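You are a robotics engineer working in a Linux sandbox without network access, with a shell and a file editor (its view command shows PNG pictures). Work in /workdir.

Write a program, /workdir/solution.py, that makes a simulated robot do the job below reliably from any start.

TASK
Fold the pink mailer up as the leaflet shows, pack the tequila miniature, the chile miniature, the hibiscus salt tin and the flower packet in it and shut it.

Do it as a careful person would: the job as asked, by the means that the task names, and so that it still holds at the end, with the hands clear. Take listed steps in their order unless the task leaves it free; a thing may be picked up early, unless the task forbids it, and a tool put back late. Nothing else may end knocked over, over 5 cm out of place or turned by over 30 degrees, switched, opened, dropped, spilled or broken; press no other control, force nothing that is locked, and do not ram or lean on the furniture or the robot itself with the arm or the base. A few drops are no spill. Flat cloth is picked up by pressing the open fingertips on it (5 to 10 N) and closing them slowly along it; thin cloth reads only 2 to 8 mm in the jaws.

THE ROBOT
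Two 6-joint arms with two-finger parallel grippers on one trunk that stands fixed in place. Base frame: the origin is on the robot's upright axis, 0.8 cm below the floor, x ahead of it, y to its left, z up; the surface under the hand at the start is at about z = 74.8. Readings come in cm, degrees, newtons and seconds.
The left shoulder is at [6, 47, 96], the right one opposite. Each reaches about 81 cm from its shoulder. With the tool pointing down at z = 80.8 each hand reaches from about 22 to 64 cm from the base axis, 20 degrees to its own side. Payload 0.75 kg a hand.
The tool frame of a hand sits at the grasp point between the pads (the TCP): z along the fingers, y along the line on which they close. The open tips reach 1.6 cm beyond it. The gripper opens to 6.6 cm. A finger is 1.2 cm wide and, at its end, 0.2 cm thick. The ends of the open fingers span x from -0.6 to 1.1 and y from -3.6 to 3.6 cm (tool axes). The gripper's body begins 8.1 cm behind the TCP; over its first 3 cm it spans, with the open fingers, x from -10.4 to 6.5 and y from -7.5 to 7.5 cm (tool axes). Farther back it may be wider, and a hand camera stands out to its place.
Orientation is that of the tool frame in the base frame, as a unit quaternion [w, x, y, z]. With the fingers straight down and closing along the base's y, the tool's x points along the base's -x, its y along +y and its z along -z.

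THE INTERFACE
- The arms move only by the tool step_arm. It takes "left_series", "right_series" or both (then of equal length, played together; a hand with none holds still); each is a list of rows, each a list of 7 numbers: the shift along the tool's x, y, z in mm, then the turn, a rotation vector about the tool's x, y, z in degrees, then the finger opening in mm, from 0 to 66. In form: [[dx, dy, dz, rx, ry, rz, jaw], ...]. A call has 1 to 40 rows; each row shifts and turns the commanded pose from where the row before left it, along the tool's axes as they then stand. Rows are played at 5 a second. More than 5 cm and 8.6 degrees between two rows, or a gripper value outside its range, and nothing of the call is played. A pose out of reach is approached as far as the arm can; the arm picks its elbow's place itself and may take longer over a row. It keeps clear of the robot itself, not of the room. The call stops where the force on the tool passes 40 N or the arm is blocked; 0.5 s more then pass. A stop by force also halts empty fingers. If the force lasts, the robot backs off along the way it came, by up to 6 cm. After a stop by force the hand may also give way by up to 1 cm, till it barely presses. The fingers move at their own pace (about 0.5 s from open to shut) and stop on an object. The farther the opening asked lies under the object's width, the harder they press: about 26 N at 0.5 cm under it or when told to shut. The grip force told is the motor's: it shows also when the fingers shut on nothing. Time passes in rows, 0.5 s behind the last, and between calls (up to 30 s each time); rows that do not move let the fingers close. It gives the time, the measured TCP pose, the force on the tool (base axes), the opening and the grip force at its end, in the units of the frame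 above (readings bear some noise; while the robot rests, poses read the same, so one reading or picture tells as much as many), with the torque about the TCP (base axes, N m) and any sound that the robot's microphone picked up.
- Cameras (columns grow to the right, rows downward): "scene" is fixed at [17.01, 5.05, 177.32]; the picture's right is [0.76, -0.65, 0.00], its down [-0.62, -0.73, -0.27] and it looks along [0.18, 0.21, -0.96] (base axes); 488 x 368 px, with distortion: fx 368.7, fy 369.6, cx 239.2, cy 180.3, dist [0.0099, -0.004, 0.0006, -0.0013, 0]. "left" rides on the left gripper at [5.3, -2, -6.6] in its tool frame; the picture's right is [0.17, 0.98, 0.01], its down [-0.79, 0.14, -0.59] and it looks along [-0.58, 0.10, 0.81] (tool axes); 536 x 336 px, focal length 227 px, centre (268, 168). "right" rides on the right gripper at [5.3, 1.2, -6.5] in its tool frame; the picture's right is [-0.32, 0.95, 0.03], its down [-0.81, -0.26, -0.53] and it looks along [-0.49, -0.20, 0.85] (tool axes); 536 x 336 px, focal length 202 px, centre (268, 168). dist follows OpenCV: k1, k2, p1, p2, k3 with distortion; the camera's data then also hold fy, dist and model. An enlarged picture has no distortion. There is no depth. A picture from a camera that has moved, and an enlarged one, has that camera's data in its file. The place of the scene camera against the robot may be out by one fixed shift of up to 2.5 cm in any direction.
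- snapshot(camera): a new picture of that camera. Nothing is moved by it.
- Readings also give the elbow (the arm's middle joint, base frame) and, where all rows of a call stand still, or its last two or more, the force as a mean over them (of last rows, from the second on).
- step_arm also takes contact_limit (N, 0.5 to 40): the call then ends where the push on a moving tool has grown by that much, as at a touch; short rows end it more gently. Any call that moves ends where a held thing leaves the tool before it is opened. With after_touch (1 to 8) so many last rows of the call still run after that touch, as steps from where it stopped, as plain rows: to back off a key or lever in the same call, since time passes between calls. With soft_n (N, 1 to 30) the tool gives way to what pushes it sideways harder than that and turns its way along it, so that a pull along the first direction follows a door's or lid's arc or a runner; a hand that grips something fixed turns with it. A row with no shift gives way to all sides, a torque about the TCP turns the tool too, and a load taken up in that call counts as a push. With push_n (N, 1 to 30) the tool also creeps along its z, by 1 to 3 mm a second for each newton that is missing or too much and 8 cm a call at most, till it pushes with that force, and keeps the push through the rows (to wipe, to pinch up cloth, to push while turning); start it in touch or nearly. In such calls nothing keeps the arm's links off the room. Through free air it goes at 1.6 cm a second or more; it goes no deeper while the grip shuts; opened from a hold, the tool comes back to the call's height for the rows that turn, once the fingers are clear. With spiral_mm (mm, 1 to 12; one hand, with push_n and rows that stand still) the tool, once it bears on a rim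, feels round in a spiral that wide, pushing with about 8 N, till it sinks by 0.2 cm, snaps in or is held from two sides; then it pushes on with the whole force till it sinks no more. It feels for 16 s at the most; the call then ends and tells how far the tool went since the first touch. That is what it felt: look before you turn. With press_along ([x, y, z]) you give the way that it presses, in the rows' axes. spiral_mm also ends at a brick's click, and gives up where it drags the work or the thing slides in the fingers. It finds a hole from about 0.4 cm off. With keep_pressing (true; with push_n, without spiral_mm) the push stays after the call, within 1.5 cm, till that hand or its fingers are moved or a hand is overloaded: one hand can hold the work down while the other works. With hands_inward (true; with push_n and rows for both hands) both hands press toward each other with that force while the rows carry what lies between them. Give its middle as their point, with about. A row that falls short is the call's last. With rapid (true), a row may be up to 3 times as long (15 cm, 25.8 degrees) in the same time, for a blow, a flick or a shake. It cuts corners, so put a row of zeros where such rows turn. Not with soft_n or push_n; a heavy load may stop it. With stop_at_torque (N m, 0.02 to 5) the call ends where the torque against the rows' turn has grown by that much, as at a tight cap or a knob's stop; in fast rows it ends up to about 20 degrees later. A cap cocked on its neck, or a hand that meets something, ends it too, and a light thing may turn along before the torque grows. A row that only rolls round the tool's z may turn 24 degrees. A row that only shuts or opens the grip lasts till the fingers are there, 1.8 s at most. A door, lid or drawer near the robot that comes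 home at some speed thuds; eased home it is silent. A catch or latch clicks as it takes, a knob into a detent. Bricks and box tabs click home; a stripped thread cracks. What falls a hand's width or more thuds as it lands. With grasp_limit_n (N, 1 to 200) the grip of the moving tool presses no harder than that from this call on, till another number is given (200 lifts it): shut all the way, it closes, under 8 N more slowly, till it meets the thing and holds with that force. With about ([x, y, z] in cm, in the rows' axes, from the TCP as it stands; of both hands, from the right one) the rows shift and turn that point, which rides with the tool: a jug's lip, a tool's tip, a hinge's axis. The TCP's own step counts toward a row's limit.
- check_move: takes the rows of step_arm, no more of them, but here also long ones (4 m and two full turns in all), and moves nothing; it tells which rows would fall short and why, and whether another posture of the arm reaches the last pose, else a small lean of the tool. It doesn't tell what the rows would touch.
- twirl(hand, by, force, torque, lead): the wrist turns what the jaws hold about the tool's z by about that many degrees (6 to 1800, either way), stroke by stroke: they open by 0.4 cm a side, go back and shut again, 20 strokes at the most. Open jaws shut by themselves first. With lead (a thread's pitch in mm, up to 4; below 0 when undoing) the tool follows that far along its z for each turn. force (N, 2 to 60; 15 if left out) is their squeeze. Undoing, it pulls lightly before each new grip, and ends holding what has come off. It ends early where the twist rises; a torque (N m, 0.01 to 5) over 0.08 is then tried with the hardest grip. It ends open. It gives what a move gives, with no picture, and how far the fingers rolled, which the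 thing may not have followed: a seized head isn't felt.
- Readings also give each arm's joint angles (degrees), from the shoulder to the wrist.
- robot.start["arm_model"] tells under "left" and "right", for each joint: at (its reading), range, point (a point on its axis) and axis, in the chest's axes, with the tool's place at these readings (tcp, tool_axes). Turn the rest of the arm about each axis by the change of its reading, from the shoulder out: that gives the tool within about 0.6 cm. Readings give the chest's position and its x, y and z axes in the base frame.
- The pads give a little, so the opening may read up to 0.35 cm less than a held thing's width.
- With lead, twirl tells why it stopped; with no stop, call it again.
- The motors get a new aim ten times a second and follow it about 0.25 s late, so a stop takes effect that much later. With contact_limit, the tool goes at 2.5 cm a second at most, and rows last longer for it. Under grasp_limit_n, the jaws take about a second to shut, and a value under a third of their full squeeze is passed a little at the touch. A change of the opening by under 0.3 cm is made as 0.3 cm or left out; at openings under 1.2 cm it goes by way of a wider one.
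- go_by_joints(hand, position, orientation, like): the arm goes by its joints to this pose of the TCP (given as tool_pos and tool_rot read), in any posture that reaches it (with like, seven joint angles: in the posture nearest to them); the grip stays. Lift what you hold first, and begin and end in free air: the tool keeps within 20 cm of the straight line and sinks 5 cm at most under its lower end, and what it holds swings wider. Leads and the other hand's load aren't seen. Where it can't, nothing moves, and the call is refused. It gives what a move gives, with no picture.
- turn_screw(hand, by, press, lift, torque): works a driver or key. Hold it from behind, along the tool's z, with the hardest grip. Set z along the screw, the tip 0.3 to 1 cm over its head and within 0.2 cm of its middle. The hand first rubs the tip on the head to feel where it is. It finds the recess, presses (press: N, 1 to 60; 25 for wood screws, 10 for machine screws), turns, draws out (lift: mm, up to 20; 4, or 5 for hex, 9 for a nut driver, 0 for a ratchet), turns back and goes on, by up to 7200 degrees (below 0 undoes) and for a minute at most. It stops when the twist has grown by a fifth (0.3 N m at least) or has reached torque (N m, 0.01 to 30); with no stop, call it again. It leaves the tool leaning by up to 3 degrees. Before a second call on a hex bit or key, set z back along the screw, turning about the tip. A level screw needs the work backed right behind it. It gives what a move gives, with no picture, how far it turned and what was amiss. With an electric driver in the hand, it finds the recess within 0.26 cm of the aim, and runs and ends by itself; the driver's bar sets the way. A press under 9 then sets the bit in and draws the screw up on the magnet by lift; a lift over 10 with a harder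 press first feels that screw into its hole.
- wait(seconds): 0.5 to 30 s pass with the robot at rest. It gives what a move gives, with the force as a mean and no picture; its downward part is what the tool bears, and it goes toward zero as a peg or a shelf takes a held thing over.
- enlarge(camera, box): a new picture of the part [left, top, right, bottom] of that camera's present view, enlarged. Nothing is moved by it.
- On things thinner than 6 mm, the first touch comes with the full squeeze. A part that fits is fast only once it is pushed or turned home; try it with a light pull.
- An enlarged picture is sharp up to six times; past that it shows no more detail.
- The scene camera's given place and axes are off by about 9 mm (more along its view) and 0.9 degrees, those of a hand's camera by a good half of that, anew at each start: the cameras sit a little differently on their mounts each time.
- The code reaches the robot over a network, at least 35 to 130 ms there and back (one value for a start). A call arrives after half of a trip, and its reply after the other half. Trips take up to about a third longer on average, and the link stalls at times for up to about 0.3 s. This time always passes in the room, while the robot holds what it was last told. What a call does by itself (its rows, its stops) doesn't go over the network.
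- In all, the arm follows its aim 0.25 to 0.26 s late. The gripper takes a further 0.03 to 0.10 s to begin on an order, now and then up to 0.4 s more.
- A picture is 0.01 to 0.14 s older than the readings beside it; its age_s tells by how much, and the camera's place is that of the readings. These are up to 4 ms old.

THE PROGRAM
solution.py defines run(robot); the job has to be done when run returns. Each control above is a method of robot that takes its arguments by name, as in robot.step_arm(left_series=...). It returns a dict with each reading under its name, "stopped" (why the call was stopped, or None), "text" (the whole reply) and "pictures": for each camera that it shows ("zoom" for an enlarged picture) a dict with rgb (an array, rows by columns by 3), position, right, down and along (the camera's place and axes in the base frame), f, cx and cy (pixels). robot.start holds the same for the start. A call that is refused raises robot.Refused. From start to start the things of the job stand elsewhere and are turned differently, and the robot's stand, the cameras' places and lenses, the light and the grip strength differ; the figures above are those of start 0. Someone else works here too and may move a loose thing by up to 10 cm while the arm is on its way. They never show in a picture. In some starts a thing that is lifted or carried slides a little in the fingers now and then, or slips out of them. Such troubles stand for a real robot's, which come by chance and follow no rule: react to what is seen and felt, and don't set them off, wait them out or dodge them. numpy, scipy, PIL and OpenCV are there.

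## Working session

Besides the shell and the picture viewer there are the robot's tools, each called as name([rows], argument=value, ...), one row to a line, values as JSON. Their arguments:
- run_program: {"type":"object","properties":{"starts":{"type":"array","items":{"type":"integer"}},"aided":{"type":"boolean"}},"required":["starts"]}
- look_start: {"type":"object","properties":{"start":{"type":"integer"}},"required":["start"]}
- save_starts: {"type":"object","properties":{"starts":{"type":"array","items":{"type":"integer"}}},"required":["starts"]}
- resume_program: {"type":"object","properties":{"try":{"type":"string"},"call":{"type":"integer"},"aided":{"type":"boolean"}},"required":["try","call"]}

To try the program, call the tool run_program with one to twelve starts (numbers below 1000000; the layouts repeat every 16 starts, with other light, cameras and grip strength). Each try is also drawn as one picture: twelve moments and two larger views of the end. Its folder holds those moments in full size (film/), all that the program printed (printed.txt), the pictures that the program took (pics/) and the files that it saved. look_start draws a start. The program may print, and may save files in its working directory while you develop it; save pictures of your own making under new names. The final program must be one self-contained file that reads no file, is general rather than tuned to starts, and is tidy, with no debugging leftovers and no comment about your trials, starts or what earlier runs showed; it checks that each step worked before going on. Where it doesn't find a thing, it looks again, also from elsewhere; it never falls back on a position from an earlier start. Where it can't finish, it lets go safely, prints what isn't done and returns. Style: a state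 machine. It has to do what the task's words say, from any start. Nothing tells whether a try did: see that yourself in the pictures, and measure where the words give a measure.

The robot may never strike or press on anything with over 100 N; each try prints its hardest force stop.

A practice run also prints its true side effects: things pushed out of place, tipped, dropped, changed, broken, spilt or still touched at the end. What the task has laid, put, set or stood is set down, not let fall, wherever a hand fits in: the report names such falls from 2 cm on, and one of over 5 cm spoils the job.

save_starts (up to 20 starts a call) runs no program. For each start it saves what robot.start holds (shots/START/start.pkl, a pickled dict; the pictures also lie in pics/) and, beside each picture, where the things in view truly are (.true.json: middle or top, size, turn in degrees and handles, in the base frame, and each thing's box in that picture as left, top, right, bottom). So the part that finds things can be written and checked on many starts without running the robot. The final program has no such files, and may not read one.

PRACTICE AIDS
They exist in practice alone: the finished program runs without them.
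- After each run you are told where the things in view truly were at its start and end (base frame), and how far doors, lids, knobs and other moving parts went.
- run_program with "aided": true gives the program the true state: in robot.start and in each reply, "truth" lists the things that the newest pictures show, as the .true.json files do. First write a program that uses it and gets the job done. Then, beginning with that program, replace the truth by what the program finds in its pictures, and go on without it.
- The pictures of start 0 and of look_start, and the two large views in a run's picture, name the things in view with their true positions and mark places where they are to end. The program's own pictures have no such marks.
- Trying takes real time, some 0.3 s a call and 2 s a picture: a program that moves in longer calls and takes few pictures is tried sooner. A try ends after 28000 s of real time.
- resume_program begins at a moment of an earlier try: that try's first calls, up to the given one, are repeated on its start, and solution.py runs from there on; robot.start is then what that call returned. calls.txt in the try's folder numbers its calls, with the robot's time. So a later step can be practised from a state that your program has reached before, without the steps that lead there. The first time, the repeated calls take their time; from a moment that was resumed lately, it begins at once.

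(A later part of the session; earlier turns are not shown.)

```bash
cd /workdir && ls && wc -l src/* dev/*.py && cat mk.sh outs.sh && cat src/10_geometry.py src/20_arms.py
```

```text
__pycache__
dev
dry.py
mk.sh
old
out.sh
outs.sh
pics
runs
sheet.py
shots
solution.py
src
start0
v
   155 src/10_geometry.py
   213 src/20_arms.py
    98 src/25_mailer.py
   172 src/30_blank.py
    74 src/31_view.py
    58 src/32_room.py
   104 src/34_items.py
   201 src/40_hands.py
   115 src/42_sight.py
   159 src/44_porter.py
   555 src/50_job.py
    18 dev/an2.py
    20 dev/an3.py
    25 dev/an4.py
    24 dev/an5.py
    22 dev/an6.py
    15 dev/an7.py
     7 dev/an8.py
    10 dev/an9.py
    57 dev/base.py
    17 dev/common.py
    34 dev/e1.py
    13 dev/e2.py
    26 dev/e3.py
    17 dev/e4.py
    87 dev/hooks.py
    43 dev/lib.py
    76 dev/model.py
    16 dev/plan.py
    19 dev/rect.py
    20 dev/rect2.py
    28 dev/rig2.py
     9 dev/scoops.py
    10 dev/sub.py
    13 dev/t1.py
    24 dev/t10.py
    11 dev/t11.py
     5 dev/t2.py
    12 dev/t3.py
    13 dev/t4.py
    10 dev/t5.py
    18 dev/t6.py
    19 dev/t7.py
    15 dev/t8.py
     9 dev/t9.py
     9 dev/tips.py
    12 dev/x1.py
    20 dev/x10.py
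     8 dev/x11.py
    15 dev/x12.py
    67 dev/x13.py
    17 dev/x14.py
    32 dev/x15.py
    47 dev/x16.py
    45 dev/x17.py
    49 dev/x18.py
    56 dev/x19.py
    19 dev/x2.py
    64 dev/x20.py
    36 dev/x21.py
    20 dev/x22.py
    66 dev/x23.py
     9 dev/x24.py
    64 dev/x25.py
    20 dev/x26.py
    21 dev/x3.py
     1 dev/x30.py
    10 dev/x31.py
    16 dev/x4.py
    15 dev/x5.py
    21 dev/x6.py
    19 dev/x7.py
    26 dev/x8.py
    26 dev/x9.py
  3496 total
#!/bin/bash
# mk.sh experiment.py [run call]
cd /workdir; { cat src/*.py dev/hooks.py dev/common.py dev/$1; if [ -n "$2" ]; then echo "RESUME='$(ls -d /workdir/runs/$2* | head -1)/ck_$3.pkl'"; else echo "RESUME=None"; fi; } > solution.py; python3 -m py_compile solution.py
#!/bin/bash
# outs.sh [n lines] [grep pattern] : the last batch
cd /workdir; b=${B:-$(ls runs | tail -1 | cut -c1-3)}; for d in $(ls -dv runs/${b}_*); do echo "#### $d"; grep -E -- "${2:-.}" $d/out.txt | grep -v '^  File\|^Traceback\|^    \|^<run' | tail -n ${1:-200} | cut -c1-200; done; date +%H:%M
import itertools
import math
import re

import cv2
import numpy as np
from scipy.optimize import least_squares, linear_sum_assignment
from scipy.spatial.transform import Rotation

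# ---------------------------------------------------------------- geometry (cm, degrees)

HANDS = ('left', 'right')
X, Y, Z = np.eye(3)
DOWN = np.diag([-1.0, 1.0, -1.0])
inv = np.linalg.inv
norm = np.linalg.norm


class Trouble(Exception):
    """A step could not be carried out."""


def vec(*v):
    return np.array(v, float)


def unit(v):
    return np.asarray(v, float) / norm(v)


def sin(deg):
    return np.sin(np.radians(deg))


def cos(deg):
    return np.cos(np.radians(deg))


def heading(v):
    return math.degrees(math.atan2(v[1], v[0]))


def wrap(deg, period=360):
    return (deg + period / 2) % period - period / 2


def span(a, b, step=6):
    return np.linspace(a, b, math.ceil(abs(b - a) / step) + 1)


def rot(turn):
    """Rotation matrix of a rotation vector."""
    return cv2.Rodrigues(np.radians(np.asarray(turn, float)))[0]


def turn_of(R):
    return np.degrees(Rotation.from_matrix(R).as_rotvec())


def pose(p=(0, 0, 0), R=np.eye(3)):
    T = np.eye(4)
    T[:3, :3], T[:3, 3] = R, p
    return T


def flat_pose(x, y, z, yaw):
    return pose((x, y, z), rot(Z * yaw))


def twist(x):
    return pose(x[:3], rot(x[3:6]))


def untwist(T):
    return np.r_[T[:3, 3], turn_of(T[:3, :3])]


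def apply(T, points):
    return np.asarray(points, float) @ T[:3, :3].T + T[:3, 3]


def shifted(T, by):
    return pose(T[:3, 3] + by, T[:3, :3])


def between(A, B, step, turn):
    """Poses after A up to B, at most step cm and turn degrees apart."""
    d, w = B[:3, 3] - A[:3, 3], turn_of(A[:3, :3].T @ B[:3, :3])
    n = max(1, math.ceil(norm(d) / step), math.ceil(norm(w) / turn))
    return [pose(A[:3, 3] + d * t, A[:3, :3] @ rot(w * t)) for t in np.arange(1, n + 1) / n]


def yaw_between(A, B):
    return wrap(heading(B[:3, 0]) - heading(A[:3, 0]))


def glide(A, B, turn, count=16):
    """Level poses from A to B's position that turn by so much on the way."""
    return [pose(A[:3, 3] + (B - A)[:3, 3] * t, rot(Z * turn * t) @ A[:3, :3]) for t in np.linspace(0, 1, count)]


def close(A, B, distance, turn=180):
    return norm((A - B)[:2, 3]) < distance and abs(yaw_between(A, B)) <= turn


def pointing(azimuth, elevation, roll):
    """A tool that points along azimuth and down by elevation; with no roll its jaws are level."""
    return rot(Z * azimuth) @ rot(Y * (elevation - 90)) @ DOWN @ rot(Z * roll)


def lattice(xs, ys, z):
    return np.stack([*np.meshgrid(xs, ys, indexing='ij'), np.full((len(xs), len(ys)), z)], -1)


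def orthonormal(M):
    u, _, v = np.linalg.svd(M)
    return u @ v


class Chain:
    """Kinematics of one arm, from its six joints to the point between the fingertips."""

    USED = [0, 1, 3, 4, 5, 6]
    TIP = pose((0.25, 0, 1.6))

    def __init__(self, model, chest):
        self.at = np.array(model['at'])[self.USED]
        self.low, self.high = (np.array(model['range'])[self.USED] + [3, -3]).T
        self.points = np.array(model['point'])[self.USED] + chest
        self.axes = np.array([unit(a) for a in np.array(model['axis'])[self.USED]])
        self.end = pose(model['tcp'] + chest, orthonormal(np.array(model['tool_axes']).T)) @ self.TIP

    def links(self, q):
        R, p, axes, points = np.eye(3), np.zeros(3), [], []
        for axis, point, angle in zip(self.axes, self.points, q - self.at):
            axes.append(R @ axis)
            points.append(R @ point + p)
            R = R @ rot(axis * angle)
            p = points[-1] - R @ point
        return pose(p, R) @ self.end, np.array(axes), np.array(points)

    def fk(self, q):
        return self.links(q)[0]

    def ik(self, T, q):
        """Joint angles near q that reach T, and what they miss it by."""
        for _ in range(30):
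            F, axes, points = self.links(q)
            miss = np.r_[T[:3, 3] - F[:3, 3], 20 * cv2.Rodrigues(T[:3, :3] @ F[:3, :3].T)[0][:, 0]]
            if norm(miss) < 0.005:
                break
            J = np.vstack([np.cross(axes, F[:3, 3] - points).T, 20 * axes.T])
            step = np.degrees(J.T @ np.linalg.solve(J @ J.T + 0.2 * np.eye(6), miss))
            q = np.clip(q + step * min(1, 25 / abs(step).max()), self.low, self.high)
        return q, norm(miss)


# ---------------------------------------------------------------- the arms

FREE = np.zeros(3)
STIFFNESS = vec(65, 350, 300, 50, 70, 15)    # N m per radian
REST = {'left': vec(8, -15, 105, 0, 88, 0), 'right': vec(52, -15, 100, 0, 88, 0)}

# Balls (x, y, z, radius) that fill a finger and the rest of a hand, from the point between the fingertips.
FINGER = np.array([(side * x, y, z, r) for side in (-1, 1) for x, y, z, r in (
    (0.3, 0.2, -0.3, 0.3), (0.5, 0.4, -1.2, 0.5), (0.75, 0.7, -2.5, 0.7), (1.1, 1.1, -4.1, 0.9), (1.5, 1.4, -6, 1.1), (1.8, 1.3, -8, 1.3))])
PALM = np.array([(x, y, -11.2, 1.7) for x in (-1.9, 1.6) for y in (-6, -3, 0, 3, 6)]
                + [(-5, 0, -14, 2), (-8.4, 0, -13, 2.7), (-10.2, 0, -14.8, 2.6), (0, 0, -15, 3.6), (0, 0, -18.5, 3.2)])
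LENS = np.array([(0, 0, -0.5, 1.4), (-0.5, 0, -3, 1.8)])
LIMBS = 12                                                  # balls along the forearm and the upper arm
STEM = vec(11, 10.4, 8.4, 7, 6, 5.5, 5.5, 5.5, 5.5, 5.5)    # radii of balls from the arm's foot to its elbow


class Arm:
    """One arm: its calibration, what it was last told and where it is."""

    def __init__(self, hand, start):
        self.hand = hand
        self.side = -1 if hand == 'left' else 1
        self.chain = Chain(start['arm_model'][hand], np.array(start['chest position']))
        self.shoulder = self.chain.points[1]
        self.offset = np.zeros(6)                             # true joint angles less read ones
        self.mount_error = np.zeros(6)
        self.play = vec(0.25, 0.62, 0.42, 0.22, 0.15, 0.3)    # how far friction holds a joint back
        self.bias = vec(0, -0.3, 0.05, 0.1, -0.1, -0.05)      # how far it sags
        self.lead = np.zeros(6)                               # share of the play taken up, -1 to 1
        self.push = FREE
        self.jaw = 6.6
        self.duty = None                                      # the row by which it holds the mailer
        self.read(start)
        self.mount = inv(self.chain.fk(self.q)) @ camera_pose(start['pictures'][hand])
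        self.resync()

    def read(self, reply):
        w, x, y, z = reply[self.hand + '_tool_rot']
        self.reading = pose(reply[self.hand + '_tool_pos'], Rotation.from_quat([x, y, z, w]).as_matrix())
        self.q = self.chain.ik(self.reading @ Chain.TIP, np.array(reply[self.hand + '_joint angles'])[Chain.USED])[0]
        self.opening = reply[self.hand + '_opening']
        self.force = np.array(reply[self.hand + '_contact_force'])

    def resync(self):
        self.told, self.goal = self.reading, self.q + self.offset
        self.lead, self.push = np.zeros(6), FREE

    @property
    def tip(self):
        return self.chain.fk(self.q + self.offset)

    @property
    def aim(self):
        return self.chain.fk(self.goal)

    @property
    def parked(self):
        return abs(self.goal - REST[self.hand])[:5].max() < 2

    def stay(self):
        self.duty = self.goal, self.jaw, self.push

    def camera(self, picture, q=None):
        q = self.q if q is None else q
        return self.chain.fk(q + self.offset) @ inv(self.chain.fk(q)) @ camera_pose(picture) @ twist(self.mount_error)

    def balls(self, q, jaw):
        """Centres and radii of balls that fill the fingers, the hand and the arm."""
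        F, _, joints = self.chain.links(q)
        finger = FINGER + [0, jaw / 2, 0, 0]
        hand = np.vstack([finger, finger * [1, -1, 1, 1], PALM, LENS + [*self.mount[:3, 3], 0]])
        limbs = np.vstack([np.linspace(joints[4], joints[2], 8), np.linspace(joints[2], joints[1], 7)[1:5]])
        return np.vstack([apply(F, hand[:, :3]), limbs]), np.r_[hand[:, 3], np.full(len(limbs), 3.4)]

    def stem(self, q):
        return np.vstack([self.shoulder - 12 * Z, self.shoulder - 7 * Z, np.linspace(self.shoulder, self.chain.links(q)[2][2], 8)])

    def strain(self, q):
        """How far beyond q the joints must be told to go for the tip to push with self.push."""
        F, axes, points = self.chain.links(q)
        return np.degrees(np.cross(axes, F[:3, 3] - points) @ self.push / 100 / STIFFNESS)

    def solve(self, T):
        """Joint angles for T with the elbow up and the wrist bent its usual way, or None."""
        q = vec(self.side * heading(T[:3, 3] - 21 * T[:3, 2] - self.shoulder), 20, 90, 0, 60, 0)
        for forearm in (0, 100, -100):
            q[3], q[5] = forearm, 0
            roll = np.clip(self.side * heading(self.chain.fk(q)[:3, :3].T @ T[:3, 0]), -160, 160)
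            for q[5] in (roll, -roll):
                solution, miss = self.chain.ik(T, q)
                if miss < 0.05 and solution[4] > 0:
                    return solution
        return None

    def line(self, poses, jaw=None, step=1.0, turn=6.0, after=None, push=FREE):
        """Rows (joint angles, opening, push) that take the tip straight from pose to pose."""
        q, opening = after[-1][:2] if after else (self.goal, self.jaw)
        rows, at = list(after or []), self.chain.fk(q)
        for T in poses:
            for S in between(at, T, step, turn):
                q, miss = self.chain.ik(S, q)
                if miss > 0.3:
                    raise Trouble('the %s hand cannot reach %s' % (self.hand, np.round(S[:3, 3], 1)))
                rows.append((q, opening if jaw is None else jaw, push))
            at = T
        return rows

    def swing(self, q, jaw=None, after=None):
        """Rows that take the joints evenly to q."""
        q0, opening = after[-1][:2] if after else (self.goal, self.jaw)
        marks = [self.chain.fk(q0 + (q - q0) * t) for t in np.linspace(0, 1, 9)]
        steps = np.array([untwist(inv(a) @ b) for a, b in zip(marks, marks[1:])])
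        n = max(1, math.ceil(8 * max(norm(steps[:, :3], axis=1).max() / 3, norm(steps[:, 3:], axis=1).max() / 7.5)))
        return list(after or []) + [(q0 + (q - q0) * t, opening if jaw is None else jaw, FREE) for t in np.arange(1, n + 1) / n]

    def targets(self, rows):
        """The poses to ask for so that friction and sag leave the joints on the rows."""
        out = []
        for q, jaw, push in rows:
            self.lead = np.clip(self.lead + 5 * (q - self.goal) / self.play, np.minimum(-1, self.lead), np.maximum(1, self.lead))
            self.goal, self.jaw, self.push = q, jaw, push
            out.append((self.chain.fk(q - self.offset + self.bias + self.lead * self.play + self.strain(q)) @ inv(Chain.TIP), jaw))
        return out


def row(step, jaw):
    return [float(v) for v in (*step[:3] * 10, *step[3:], min(66, max(0, jaw * 10)))]


class Body:
    """Both arms and the link to the robot."""

    def __init__(self, robot):
        self.robot = robot
        self.left, self.right = self.arms = [Arm(hand, robot.start) for hand in HANDS]
        self.heard, self.load = '', None

    def take(self, reply):
        for arm in self.arms:
            arm.read(reply)
        self.heard += reply['text']

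    def play(self, plan, **options):
        """Play {arm: rows} together."""
        count = max(len(rows) for rows in plan.values())
        targets = {arm: arm.targets(plan[arm] + plan[arm][-1:] * (count - len(plan[arm]))) if arm in plan else [(arm.told, arm.jaw)] * count
                   for arm in self.arms}
        moving, done = list(plan), 0
        while done < count:
            series, ends = {arm: [] for arm in moving}, []
            for i in range(done, count):
                parts = max(len(between(arm.told, targets[arm][i][0], 4.8, 8.4)) for arm in moving)
                if len(ends) + parts > 40:
                    break
                ends += [i] * (parts - 1) + [i + 1]
                for arm in moving:
                    T, jaw = targets[arm][i]
                    for left in range(parts, 0, -1):
                        step = untwist(inv(arm.told) @ T) / left
                        arm.told = arm.told @ twist(step)
                        series[arm].append(row(step, jaw))
            reply = self.robot.step_arm(**{arm.hand + '_series': rows for arm, rows in series.items()}, **options)
            self.take(reply)
            stop, done = reply['stopped'], ends[-1]
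            if stop and 'left the tool' in stop and not self.dropped():
                moving, done = self.arms, max(0, ends[int(re.search(r'row (\d+)', reply['text'])[1]) - 1] - 1)
                for arm in self.arms:
                    arm.told = arm.reading
            elif stop or 'out of reach' in reply['text']:
                for arm in self.arms:
                    arm.resync()
                raise Trouble(stop or 'a pose is out of reach')

    def dropped(self):
        """Whether a hand that was carrying an item has lost it."""
        if self.load:
            self.wait(1.5)
        return self.load and self.load.opening < 3.2

    def allows(self, arm, *poses):
        """Whether the robot would take the tip straight through these poses."""
        ends = [arm.told] + [arm.chain.fk(q - arm.offset) @ inv(Chain.TIP) for q, _, _ in arm.line(poses, step=3, turn=15)]
        rows = [row(untwist(inv(a) @ b), arm.jaw) for a, b in zip(ends, ends[1:])]
        return 'fall short' not in self.robot.check_move(**{arm.hand + '_series': rows})['text']

    def move(self, arm, *poses, jaw=None, step=1.0, turn=6.0, push=FREE, **options):
        self.play({arm: arm.line(poses, jaw, step, turn, push=push)}, **options)

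    def grip(self, arm, jaw, **options):
        self.play({arm: [(arm.goal, jaw, arm.push)] * 2}, **options)

    def relax(self, arm):
        """Stop pushing: tell the arm to stay where it is."""
        arm.goal, arm.lead, arm.duty = arm.q + arm.offset, np.zeros(6), None
        self.play({arm: [(arm.goal, arm.jaw, FREE)] * 2})

    def settle(self, arm):
        """In free air: make good what friction has kept the joints from doing."""
        for _ in range(3):
            if norm(arm.tip[:3, 3] - arm.aim[:3, 3]) < 0.15:
                break
            miss = (arm.goal - arm.offset - arm.q) / arm.play
            onward = np.clip(arm.lead + 0.8 * miss, -1.8, 1.8)
            arm.lead = np.where(miss * arm.lead > 0, onward, np.clip(arm.lead + 5 * miss, -1, 1))
            self.play({arm: [(arm.goal, arm.jaw, FREE)]})

    def wait(self, seconds):
        self.take(self.robot.wait(seconds=seconds))

    def picture(self, camera):
        return self.robot.snapshot(camera=camera)['pictures'][camera]
```

```bash
cd /workdir && cat src/25_mailer.py src/30_blank.py src/31_view.py src/32_room.py
```

```text
# ---------------------------------------------------------------- the mailer
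# Mailer frame: origin on the middle of the floor's upper face, x to the right wall, y to the lid, z up.

CARD = 0.3


class Panel:
    """A flat part of the blank, creased to its parent at `crease` cm along `way` from the floor's middle."""

    def __init__(self, parent, way, crease, corners):
        self.parent, self.way = parent, way
        self.pivot, self.axis = crease * way - CARD / 2 * Z, np.cross(way, Z)
        self.corners = np.array(corners, float)
        if cv2.contourArea(self.corners.astype(np.float32), oriented=True) < 0:
            self.corners = self.corners[::-1]
        hull = cv2.convexHull(self.corners.astype(np.float32))[:, 0].astype(float)
        sides = np.roll(hull, -1, 0) - hull
        self.normals = sides[:, ::-1] * [1, -1] / norm(sides, axis=1)[:, None]
        self.limits = (self.normals * hull).sum(1)
        self.solid = np.array([(*corner, z) for z in (0, -CARD) for corner in hull])

    def fold(self, angle):
        R = rot(self.axis * angle)
        return pose(self.pivot - R @ self.pivot, R)

    def beside(self, points):
        """How far outside the panel's outline points lie; below 0 inside it."""
        return (points[..., :2] @ self.normals.T - self.limits).max(-1)


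def cut_blank():
    def across(half):
        return half + [(-x, y) for x, y in half[::-1] if x]

    def along(half):
        return half + [(x, -y) for x, y in half[::-1]]

    panels = {
        'floor': Panel(None, X, 0, across([(9.87, -5.9), (9.87, 5.9)])),
        'front wall': Panel('floor', -Y, 5.9, across([(0, -10.97), (0.55, -11.12), (0.97, -11.55), (1.12, -12.08), (9.6, -12.08), (9.6, -5.9)])),
        'back wall': Panel('floor', Y, 5.9, across([(9.6, 5.9), (9.6, 12.1)])),
        'lid': Panel('back wall', Y, 11.98, across([(8.8, 11.98), (8.8, 23.55)])),
        'tuck flap': Panel('lid', Y, 23.46, across([(8.33, 23.46), (8.33, 27), (8.15, 27.9), (7.6, 28.6), (7.1, 28.95), (6.2, 29.2)]))}
    ear = np.array([(9.5, 6.3), (14.72, 6.3), (15.1, 6.7), (15.1, 10.3), (12.58, 11.72), (9.5, 11.9)])
    wing = [(8.7, 12.43), (9.65, 12.58), (10.3, 12.87), (11.38, 13.63), (12.3, 14.62), (13.22, 15.92), (14.02, 17.27), (14.02, 21.15), (8.7, 23.1)]
    inner = along([(22.7, 1.95), (23, 2.2), (23, 4.08), (22.7, 4.32), (22.7, 5.37), (16.62, 5.66)])
    for hand, side in zip(HANDS, (-1, 1)):
        for name, parent, crease, corners in (
                ('front ear', 'front wall', 9.5, ear * [1, -1]), ('back ear', 'back wall', 9.5, ear), ('lid wing', 'lid', 8.7, wing),
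                ('outer wall', 'floor', 9.87, along([(16.05, 6.1), (9.87, 6.1)])),
                ('wall top', hand + ' outer wall', 15.93, along([(16.7, 5.67), (15.93, 5.67)])),
                ('inner wall', hand + ' wall top', 16.62, inner)):
            panels[hand + ' ' + name] = Panel(parent, side * X, crease, np.array(corners) * [side, 1])
    return panels


PANELS = cut_blank()


class Mailer:
    """Where the mailer lies and how far each crease is bent."""

    def __init__(self, place, angles=None):
        self.place = place
        self.angles = {**dict.fromkeys(PANELS, 0.0), **(angles or {})}
        self.frames = {None: place}
        for name, panel in PANELS.items():
            self.frames[name] = self.frames[panel.parent] @ panel.fold(self.angles[name])
        del self.frames[None]
        self.inverses = inv(np.array(list(self.frames.values())))

    def moved(self, place):
        return Mailer(place, self.angles)

    def bent(self, angles):
        return Mailer(self.place, {**self.angles, **angles})

    def point(self, name, x, y, z=0):
        """Where a point of the flat blank has come to with its panel, in the mailer's frame."""
        return apply(inv(self.place) @ self.frames[name], (x, y, z))

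    def corners(self):
        return np.vstack([apply(self.frames[name], panel.solid) for name, panel in PANELS.items()])

    def holds(self, place):
        return (abs((inv(self.place) @ place)[:2, 3]) < (9, 5.7)).all()

    def local(self, points):
        """The points in each panel's own flat frame."""
        return points @ self.inverses[:, :3, :3].transpose(0, 2, 1) + self.inverses[:, None, :3, 3]

    def distances(self, points):
        """From each panel to each point."""
        local = self.local(points)
        beside = np.array([panel.beside(p) for panel, p in zip(PANELS.values(), local)])
        return np.hypot(np.maximum(beside, 0), np.maximum(abs(local[..., 2] + CARD / 2) - CARD / 2, 0))


# ---------------------------------------------------------------- the flat blank

HALF_OUTLINE = [
    (0, -10.97), (0.55, -11.12), (0.97, -11.55), (1.12, -12.08), (9.6, -12.08), (9.6, -11.9), (12.58, -11.72),
    (15.1, -10.3), (15.1, -6.7), (14.72, -6.3), (14.72, -6.1), (16.15, -6.1), (16.15, -5.68), (22.7, -5.37),
    (22.7, -4.32), (23, -4.08), (23, -2.2), (22.7, -1.95), (22.7, 1.95), (23, 2.2), (23, 4.08), (22.7, 4.32),
    (22.7, 5.37), (16.15, 5.68), (16.15, 6.1), (14.72, 6.1), (14.72, 6.3), (15.1, 6.7), (15.1, 10.3),
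    (12.58, 11.72), (9.6, 11.9), (9.6, 12.18), (8.85, 12.18), (8.85, 12.45), (9.65, 12.58), (10.3, 12.87),
    (11.38, 13.63), (12.3, 14.62), (13.22, 15.92), (14.02, 17.27), (14.02, 21.15), (8.85, 23.05), (8.85, 23.7),
    (8.33, 23.7), (8.33, 27), (8.15, 27.9), (7.6, 28.6), (7.1, 28.95), (6.2, 29.2)]
OUTLINE = np.array(HALF_OUTLINE + [(-x, y) for x, y in HALF_OUTLINE[:0:-1]])
SLOTS = [vec(x, y) + [(-0.23, -1.25), (-0.23, 1.25), (0.23, 1.25), (0.23, -1.25)]
         for x in (-9.27, 9.27) for y in (-3.13, 3.13)]


def rim(loops, step=0.5):
    """Points along closed polygons, with their outward normals."""
    points, normals = [], []
    for loop in loops:
        for a, b in zip(loop, np.roll(loop, -1, 0)):
            length = norm(b - a)
            if length > 0.55:
                n = max(1, int(length / step))
                points += [(*(a + (b - a) * t), 0) for t in (np.arange(n) + 0.5) / n]
                normals += [((b - a)[1] / length, (a - b)[0] / length, 0)] * n
    return np.array(points), np.array(normals)


RIM, RIM_NORMALS = rim([OUTLINE] + SLOTS)


def camera_pose(picture):
    return pose(picture['position'], orthonormal(np.column_stack([picture[k] for k in ('right', 'down', 'along')])))


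def pixels(picture, points):
    """Array coordinates (column, row) of points given in the camera's frame."""
    depth = np.maximum(points[..., 2], 1e-2)
    x, y = points[..., 0] / depth, points[..., 1] / depth
    if 'dist' in picture:
        k1, k2, p1, p2, k3 = picture['dist']
        x, y = np.clip(x, -3, 3), np.clip(y, -3, 3)
        r = np.minimum(x * x + y * y, 2)
        x, y = x * k + 2 * p1 * x * y + p2 * (r + 2 * x * x), y * k + p1 * (r + 2 * y * y) + 2 * p2 * x * y
    return np.stack([picture['cx'] - 0.5 + picture['f'] * x, picture['cy'] - 0.5 + picture.get('fy', picture['f']) * y], -1)


def sample(image, at):
    at = np.clip(at, -1e4, 1e4).astype(np.float32)
    return cv2.remap(image, at[..., 0], at[..., 1], cv2.INTER_LINEAR)


def smooth(picture, sigma=0.7):
    return cv2.GaussianBlur(picture['rgb'].astype(np.float32), (0, 0), sigma)


def search_blank(picture, camera, level, near=None):
    """Rough pose of the flat blank: its outline matched against the picture laid flat on the table."""
    image = smooth(picture, 1.2)
    redness = (image[..., 0] - image[..., 1]) / (image[..., 0] + image[..., 1] + 10)
    evidence = ((redness > 0.11) & (image[..., 0] > 75)).astype(np.float32) - ((redness < 0.02) & (image[..., 1] > 35))
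    centre, reach, yaws = vec(40, 15), 60, np.arange(0, 360, 4)
    if near is not None:
        centre, reach, yaws = near[:2, 3], 32 + 14, heading(near[:3, 0]) + np.arange(-24, 25, 3)
    ticks = np.arange(-reach, reach + 1.0)
    grid = np.stack([*np.meshgrid(ticks + centre[0], ticks + centre[1]), np.full((len(ticks),) * 2, level)], -1)
    plan = sample(evidence, pixels(picture, apply(inv(camera), grid)))
    best = (-np.inf, None)
    for yaw in yaws:
        shape = np.zeros((65, 65), np.float32)
        cv2.fillPoly(shape, [np.round((OUTLINE @ rot(Z * yaw)[:2, :2].T + 32) * 16).astype(np.int32)], 1, shift=4)
        shape = 2 * shape - cv2.dilate(shape, np.ones((9, 9)))
        _, score, _, at = cv2.minMaxLoc(cv2.matchTemplate(plan, shape, cv2.TM_CCORR))
        if score > best[0]:
            best = (score, flat_pose(*(centre + at + 32 - reach), level, yaw))
    return best[1]


def fit_blank(picture, T, reaches=(20, 12, 7, 4, 3)):
    """Refine T, the flat blank's pose in the camera's frame, on its rim.

    Gives the pose, how many rim points agree with it, and the information matrix of the pose."""
    image = smooth(picture)
    red, green = image[..., 0] - image[..., 1], image[..., 1].copy()
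    size = vec(*red.shape[::-1])
    for reach in reaches:
        at = pixels(picture, apply(T, RIM))
        along = pixels(picture, apply(T, RIM + 0.05 * np.cross(Z, RIM_NORMALS))) - at
        out = pixels(picture, apply(T, RIM + 0.05 * RIM_NORMALS)) - at
        normal = along[:, ::-1] * [1, -1] / (norm(along, axis=1)[:, None] + 1e-9)
        normal *= np.sign((normal * out).sum(1))[:, None]
        ticks = np.arange(-reach - 3, reach + 3.1, 0.5)
        probes = at[:, None] + ticks[None, :, None] * normal[:, None]
        r, g = sample(red, probes), sample(green, probes)
        ticks, drop = ticks[6:-6], np.maximum(r[:, 4:-8] - r[:, 8:-4], 0)
        inside = ((probes[:, 6:-6] > 4) & (probes[:, 6:-6] < size - 5)).all(-1)
        strength = drop * (r[:, 12:] < 8) * (r[:, :-12] > 20) * (g[:, 12:] > 30) * inside
        peak = np.argmax(strength * np.exp(-0.5 * (ticks / reach) ** 2), 1)
        seen = (strength[np.arange(len(peak)), peak] > 10) & (apply(T, RIM)[:, 2] > 3)
        if seen.sum() < 25:
            return T, 0, np.zeros((6, 6))
        window = np.clip(peak[:, None] + np.arange(-3, 4), 0, len(ticks) - 1)
        weight = np.take_along_axis(drop, window, 1) ** 2 + 1e-9
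        found = (at + normal * ((weight * ticks[window]).sum(1) / weight.sum(1))[:, None])[seen]

        def misses(x):
            return np.r_[((pixels(picture, apply(T @ twist(x), RIM[seen])) - found) * normal[seen]).sum(1), 0.03 * x]

        fit = least_squares(misses, np.zeros(6), loss='cauchy', f_scale=max(0.5, reach / 6), max_nfev=15)
        T = T @ twist(fit.x)
    return T, int((abs(fit.fun[:-6]) < 0.5).sum()), fit.jac.T @ fit.jac


def viewpoints(arm, picture, blank, count, clear):
    """Varied postures from which the hand's camera sees much of the blank's rim."""
    rng, options = np.random.default_rng(1), []
    rows, columns = picture['rgb'].shape[:2]
    for _ in range(1500):
        p = vec(rng.uniform(28, 44), rng.uniform(0, 32) if arm.side < 0 else rng.uniform(-14, 14), blank[2, 3] + rng.uniform(7, 20))
        R = rot(Z * heading(p - arm.shoulder)) @ rot(X * rng.uniform(-35, 35)) @ rot(Y * rng.uniform(-40, 15)) @ DOWN @ rot(Z * rng.uniform(-160, 160))
        at = pixels(picture, apply(inv(pose(p, R) @ arm.mount) @ blank, RIM))
        if ((at > 10) & (at < [columns - 10, rows / 2])).all(1).sum() > 95:
            q = arm.solve(pose(p, R))
            if q is not None and q[4] > 20 and q[2] > 25 and abs(q[3]) < 65 and abs(q[5]) < 165 and clear(q):
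                options.append(q)
                if len(options) == 80:
                    break
    if len(options) < count:
        raise Trouble('the %s hand cannot look at the mailer' % arm.hand)
    options = np.array(options)
    scaled = options / options.std(0)
    chosen = [int(np.argmin(options[:, 5]))]
    while len(chosen) < count:
        chosen.append(int(np.argmax(norm(scaled[:, None] - scaled[chosen], axis=2).min(1))))
    return sorted(options[chosen], key=lambda q: q[5])


def weight_of(information):
    floor = np.diag(vec(0.04, 0.04, 0.04, 0.05, 0.05, 0.05) ** 2)
    return np.linalg.cholesky(inv(inv(information + 1e-6 * np.eye(6)) + floor)).T


def calibrate_camera(picture, camera, blank):
    """The correction of a fixed camera's given pose; camera is a rough guess of its true one."""
    seen, _, information = fit_blank(picture, inv(camera) @ blank)
    given, W = camera_pose(picture), weight_of(information)
    fit = least_squares(lambda x: np.r_[W @ untwist(inv(given @ twist(x) @ seen) @ blank), x / [1.5, 1.5, 2, 0.6, 0.6, 0.6]], np.zeros(6))
    return given @ twist(fit.x) @ inv(given)


def calibrate_arms(arms, views, blank):
    """Joint offsets, camera mounts and the blank's pose from views (arm, q, picture, pose seen, information)."""
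    weights = [weight_of(view[-1]) for view in views]
    spread = np.r_[np.tile([1.5, 0.6, 0.6, 3.5, 1.5, 3.5, 0.4, 0.4, 0.6, 0.3, 0.3, 0.3], 2), 5, 5, 2, 10]

    def misses(x):
        for arm, part in zip(arms, (x[:12], x[12:24])):
            arm.offset, arm.mount_error = part[:6].copy(), part[6:].copy()
        B = blank @ flat_pose(*x[24:])
        return np.concatenate([W @ untwist(inv(arm.camera(picture, q) @ seen) @ B)
                               for (arm, q, picture, seen, _), W in zip(views, weights)] + [x / spread])

    before = [arm.offset for arm in arms]
    start = np.concatenate([np.r_[arm.offset, arm.mount_error] for arm in arms] + [np.zeros(4)])
    fit = least_squares(misses, start, loss='soft_l1', f_scale=2, x_scale=spread, max_nfev=25)
    worst = abs(misses(fit.x)[:-28]).reshape(-1, 6).max(1)
    for arm, offset in zip(arms, before):
        arm.goal = arm.goal + arm.offset - offset
    return blank @ flat_pose(*fit.x[24:]), worst


# ---------------------------------------------------------------- pictures

CARD_REDNESS = 0.55


def tones(rgb):
    """Brightness, redness and blueness, as logarithms."""
    return np.log(rgb + 5) @ np.array([[0.13, 1, 0], [0.14, -1, -1], [0.13, 0, 1]], np.float32)


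def table_tone(pictures_and_poses):
    """A camera's tone of the table round the flat blank."""
    ring = []
    for picture, T in pictures_and_poses:
        inner, outer = (sample(smooth(picture), pixels(picture, apply(T, RIM + by * RIM_NORMALS))[None])[0] for by in (-0.7, 1.2))
        ring += list(tones(outer)[((tones(inner) - tones(outer))[:, 1] > 0.42) & (outer.min(1) > 20)])
    return np.median(ring, 0)


class Eye:
    """A camera at its true pose, with balls that fill the robot as it then stands."""

    def __init__(self, picture, camera, centres, radii):
        self.picture, self.origin, self.inverse = picture, camera[:3, 3], inv(camera)
        self.size = vec(*picture['rgb'].shape[1::-1])
        apart = norm(centres - self.origin, axis=1) > radii + 1.3
        self.centres, self.radii = centres[apart] - self.origin, radii[apart]

    def pixels(self, points):
        return pixels(self.picture, apply(self.inverse, points))

    def shows(self, points):
        """Which of the points lie in the picture and not behind the robot."""
        at = self.pixels(points)
        shown = ((at > 3) & (at < self.size - 4)).all(-1) & (apply(self.inverse, points)[..., 2] > 1.5)
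        rays = points[shown] - self.origin
        depth = norm(rays, axis=1)
        along = ((rays / depth[:, None]) @ self.centres.T).astype(np.float32)
        grazing = np.sqrt((self.centres ** 2).sum(1) - (1.1 * self.radii + 0.1) ** 2)
        crossings = np.sort((np.array(Room.TRUNK)[:, None] - self.origin) / (rays + 1e-9), 0)
        enter, leave = crossings[0].max(1), crossings[1].min(1)
        shown[shown] = ~((along > grazing) & (along < depth[:, None] + self.radii)).any(1) & ~((enter < leave) & (leave > 0) & (enter < 1))
        return shown

    def worth(self, points):
        """How well level things at these points are seen, from 0 to 1."""
        rays = points - self.origin
        return self.shows(points) * (rays[..., 2] / norm(rays, axis=-1)) ** 4

    def shadow(self, box, shrink=1, names=PANELS):
        """The pixels that the mailer covers."""
        mask = np.zeros(np.ceil(self.size[::-1] / shrink).astype(int), np.uint8)
        for name in names:
            corners = apply(self.inverse @ box.frames[name], PANELS[name].solid)
            ahead = corners[:, 2] > 1
            if not ahead.all():
                a, b = corners[ahead][:, None], corners[~ahead][None]
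                corners = np.vstack([corners[ahead], (a + (b - a) * ((a[..., 2:] - 1) / (a - b)[..., 2:])).reshape(-1, 3)])
            if len(corners):
                at = (pixels(self.picture, corners) + 0.5) / shrink - 0.5
                cv2.fillConvexPoly(mask, cv2.convexHull(np.round(at * 8).astype(np.int32)), 1, shift=3)
        return mask


class View(Eye):
    """What an eye saw, in tones against the table's."""

    def __init__(self, picture, camera, centres, radii, table):
        super().__init__(picture, camera, centres, radii)
        self.image = smooth(picture)
        self.tones = tones(self.image) - table
        self.neutral = math.exp(table[1] + 0.25)


# ---------------------------------------------------------------- the room

class Room:
    """What stands about the table: blocks, each with a turn and a low and a high corner."""

    TRUNK = ((-20, -58, 77), (17.5, 58, 83.5))

    def __init__(self, turn=0, near=25, right=-21, left=58, leaflet=(0, (57, -99, 0), (199, 99, 105))):
        self.turn, self.near, self.right, self.left = turn, near, right, left
        blocks = [(0, *self.TRUNK), (turn, (-99, left, 0), (199, 199, 199)), (turn, (-99, -199, 0), (199, right, 85)), leaflet]
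        self.axes = np.array([rot(Z * block[0]) for block in blocks])
        self.low, self.high = (np.array([block[i] for block in blocks], float)[:, None] for i in (1, 2))

    def distances(self, points):
        local = points @ self.axes
        beyond = np.maximum(self.low - local, local - self.high)
        return (norm(np.maximum(beyond, 0), axis=2) + np.minimum(beyond.max(2), 0)).min(0)

    def inland(self, points):
        """How far behind the table's near edge the points lie."""
        return points @ rot(Z * self.turn)[:, 0] - self.near


def map_room(views, box):
    """The table's edges and the leaflet, from where the views show bare table."""
    grid = lattice(np.arange(6, 80, 0.5), np.arange(-36, 72, 0.5), box.place[2, 3] - CARD)
    bare = box.distances(grid.reshape(-1, 3)).min(0).reshape(grid.shape[:2]) < 1
    blank = bare.copy()
    for view in views:
        seen = sample(cv2.blur(view.tones, (3, 3)), view.pixels(grid))
        bare |= view.shows(grid) & (seen[..., 1] < 0.1) & (seen[..., 0] > -0.45)
    bare = cv2.morphologyEx(bare.astype(np.uint8), cv2.MORPH_OPEN, np.ones((4, 4)))
    labels = cv2.connectedComponents(bare, connectivity=4)[1]
    bare = labels == np.median(labels[blank])
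    top = grid[bare & ~blank & (grid[..., 0] < 58)]

    def edges(turn):
        x, y, _ = (top @ rot(Z * turn)).T
        return np.percentile(x, 0.5) - 0.4, np.percentile(y, 0.5) - 0.5, np.percentile(y, 99.5) + 0.5

    turn = min(np.arange(-10, 10.1, 0.5), key=lambda turn: vec(*edges(turn)) @ [-1, -1, 1])
    near, right, left = edges(turn)
    y = (grid @ rot(Z * turn))[..., 1]
    filled = ~bare & (grid[..., 0] > 50) & (y > right + 4) & (y < left - 4)
    filled = cv2.morphologyEx(filled.astype(np.uint8), cv2.MORPH_OPEN, np.ones((3, 25)))
    foot = np.array([grid[column.argmax(), j] for j, column in enumerate(filled.T) if column.any()])
    if len(foot) < 20:
        return Room(turn, near, right, left, (0, (75, -99, 0), (199, 99, 105)))

    def on_line(lean):
        x = foot @ rot(Z * lean)[:, 0]
        return abs(x - np.percentile(x, 15)) < 0.7

    lean = max(np.arange(-20, 20.1, 0.5), key=lambda lean: on_line(lean).sum())
    x, y, _ = (foot[on_line(lean)] @ rot(Z * lean)).T
    return Room(turn, near, right, left, (lean, (np.median(x) - 0.3, y.min() - 1, 0), (199, y.max() + 1, 105)))
```

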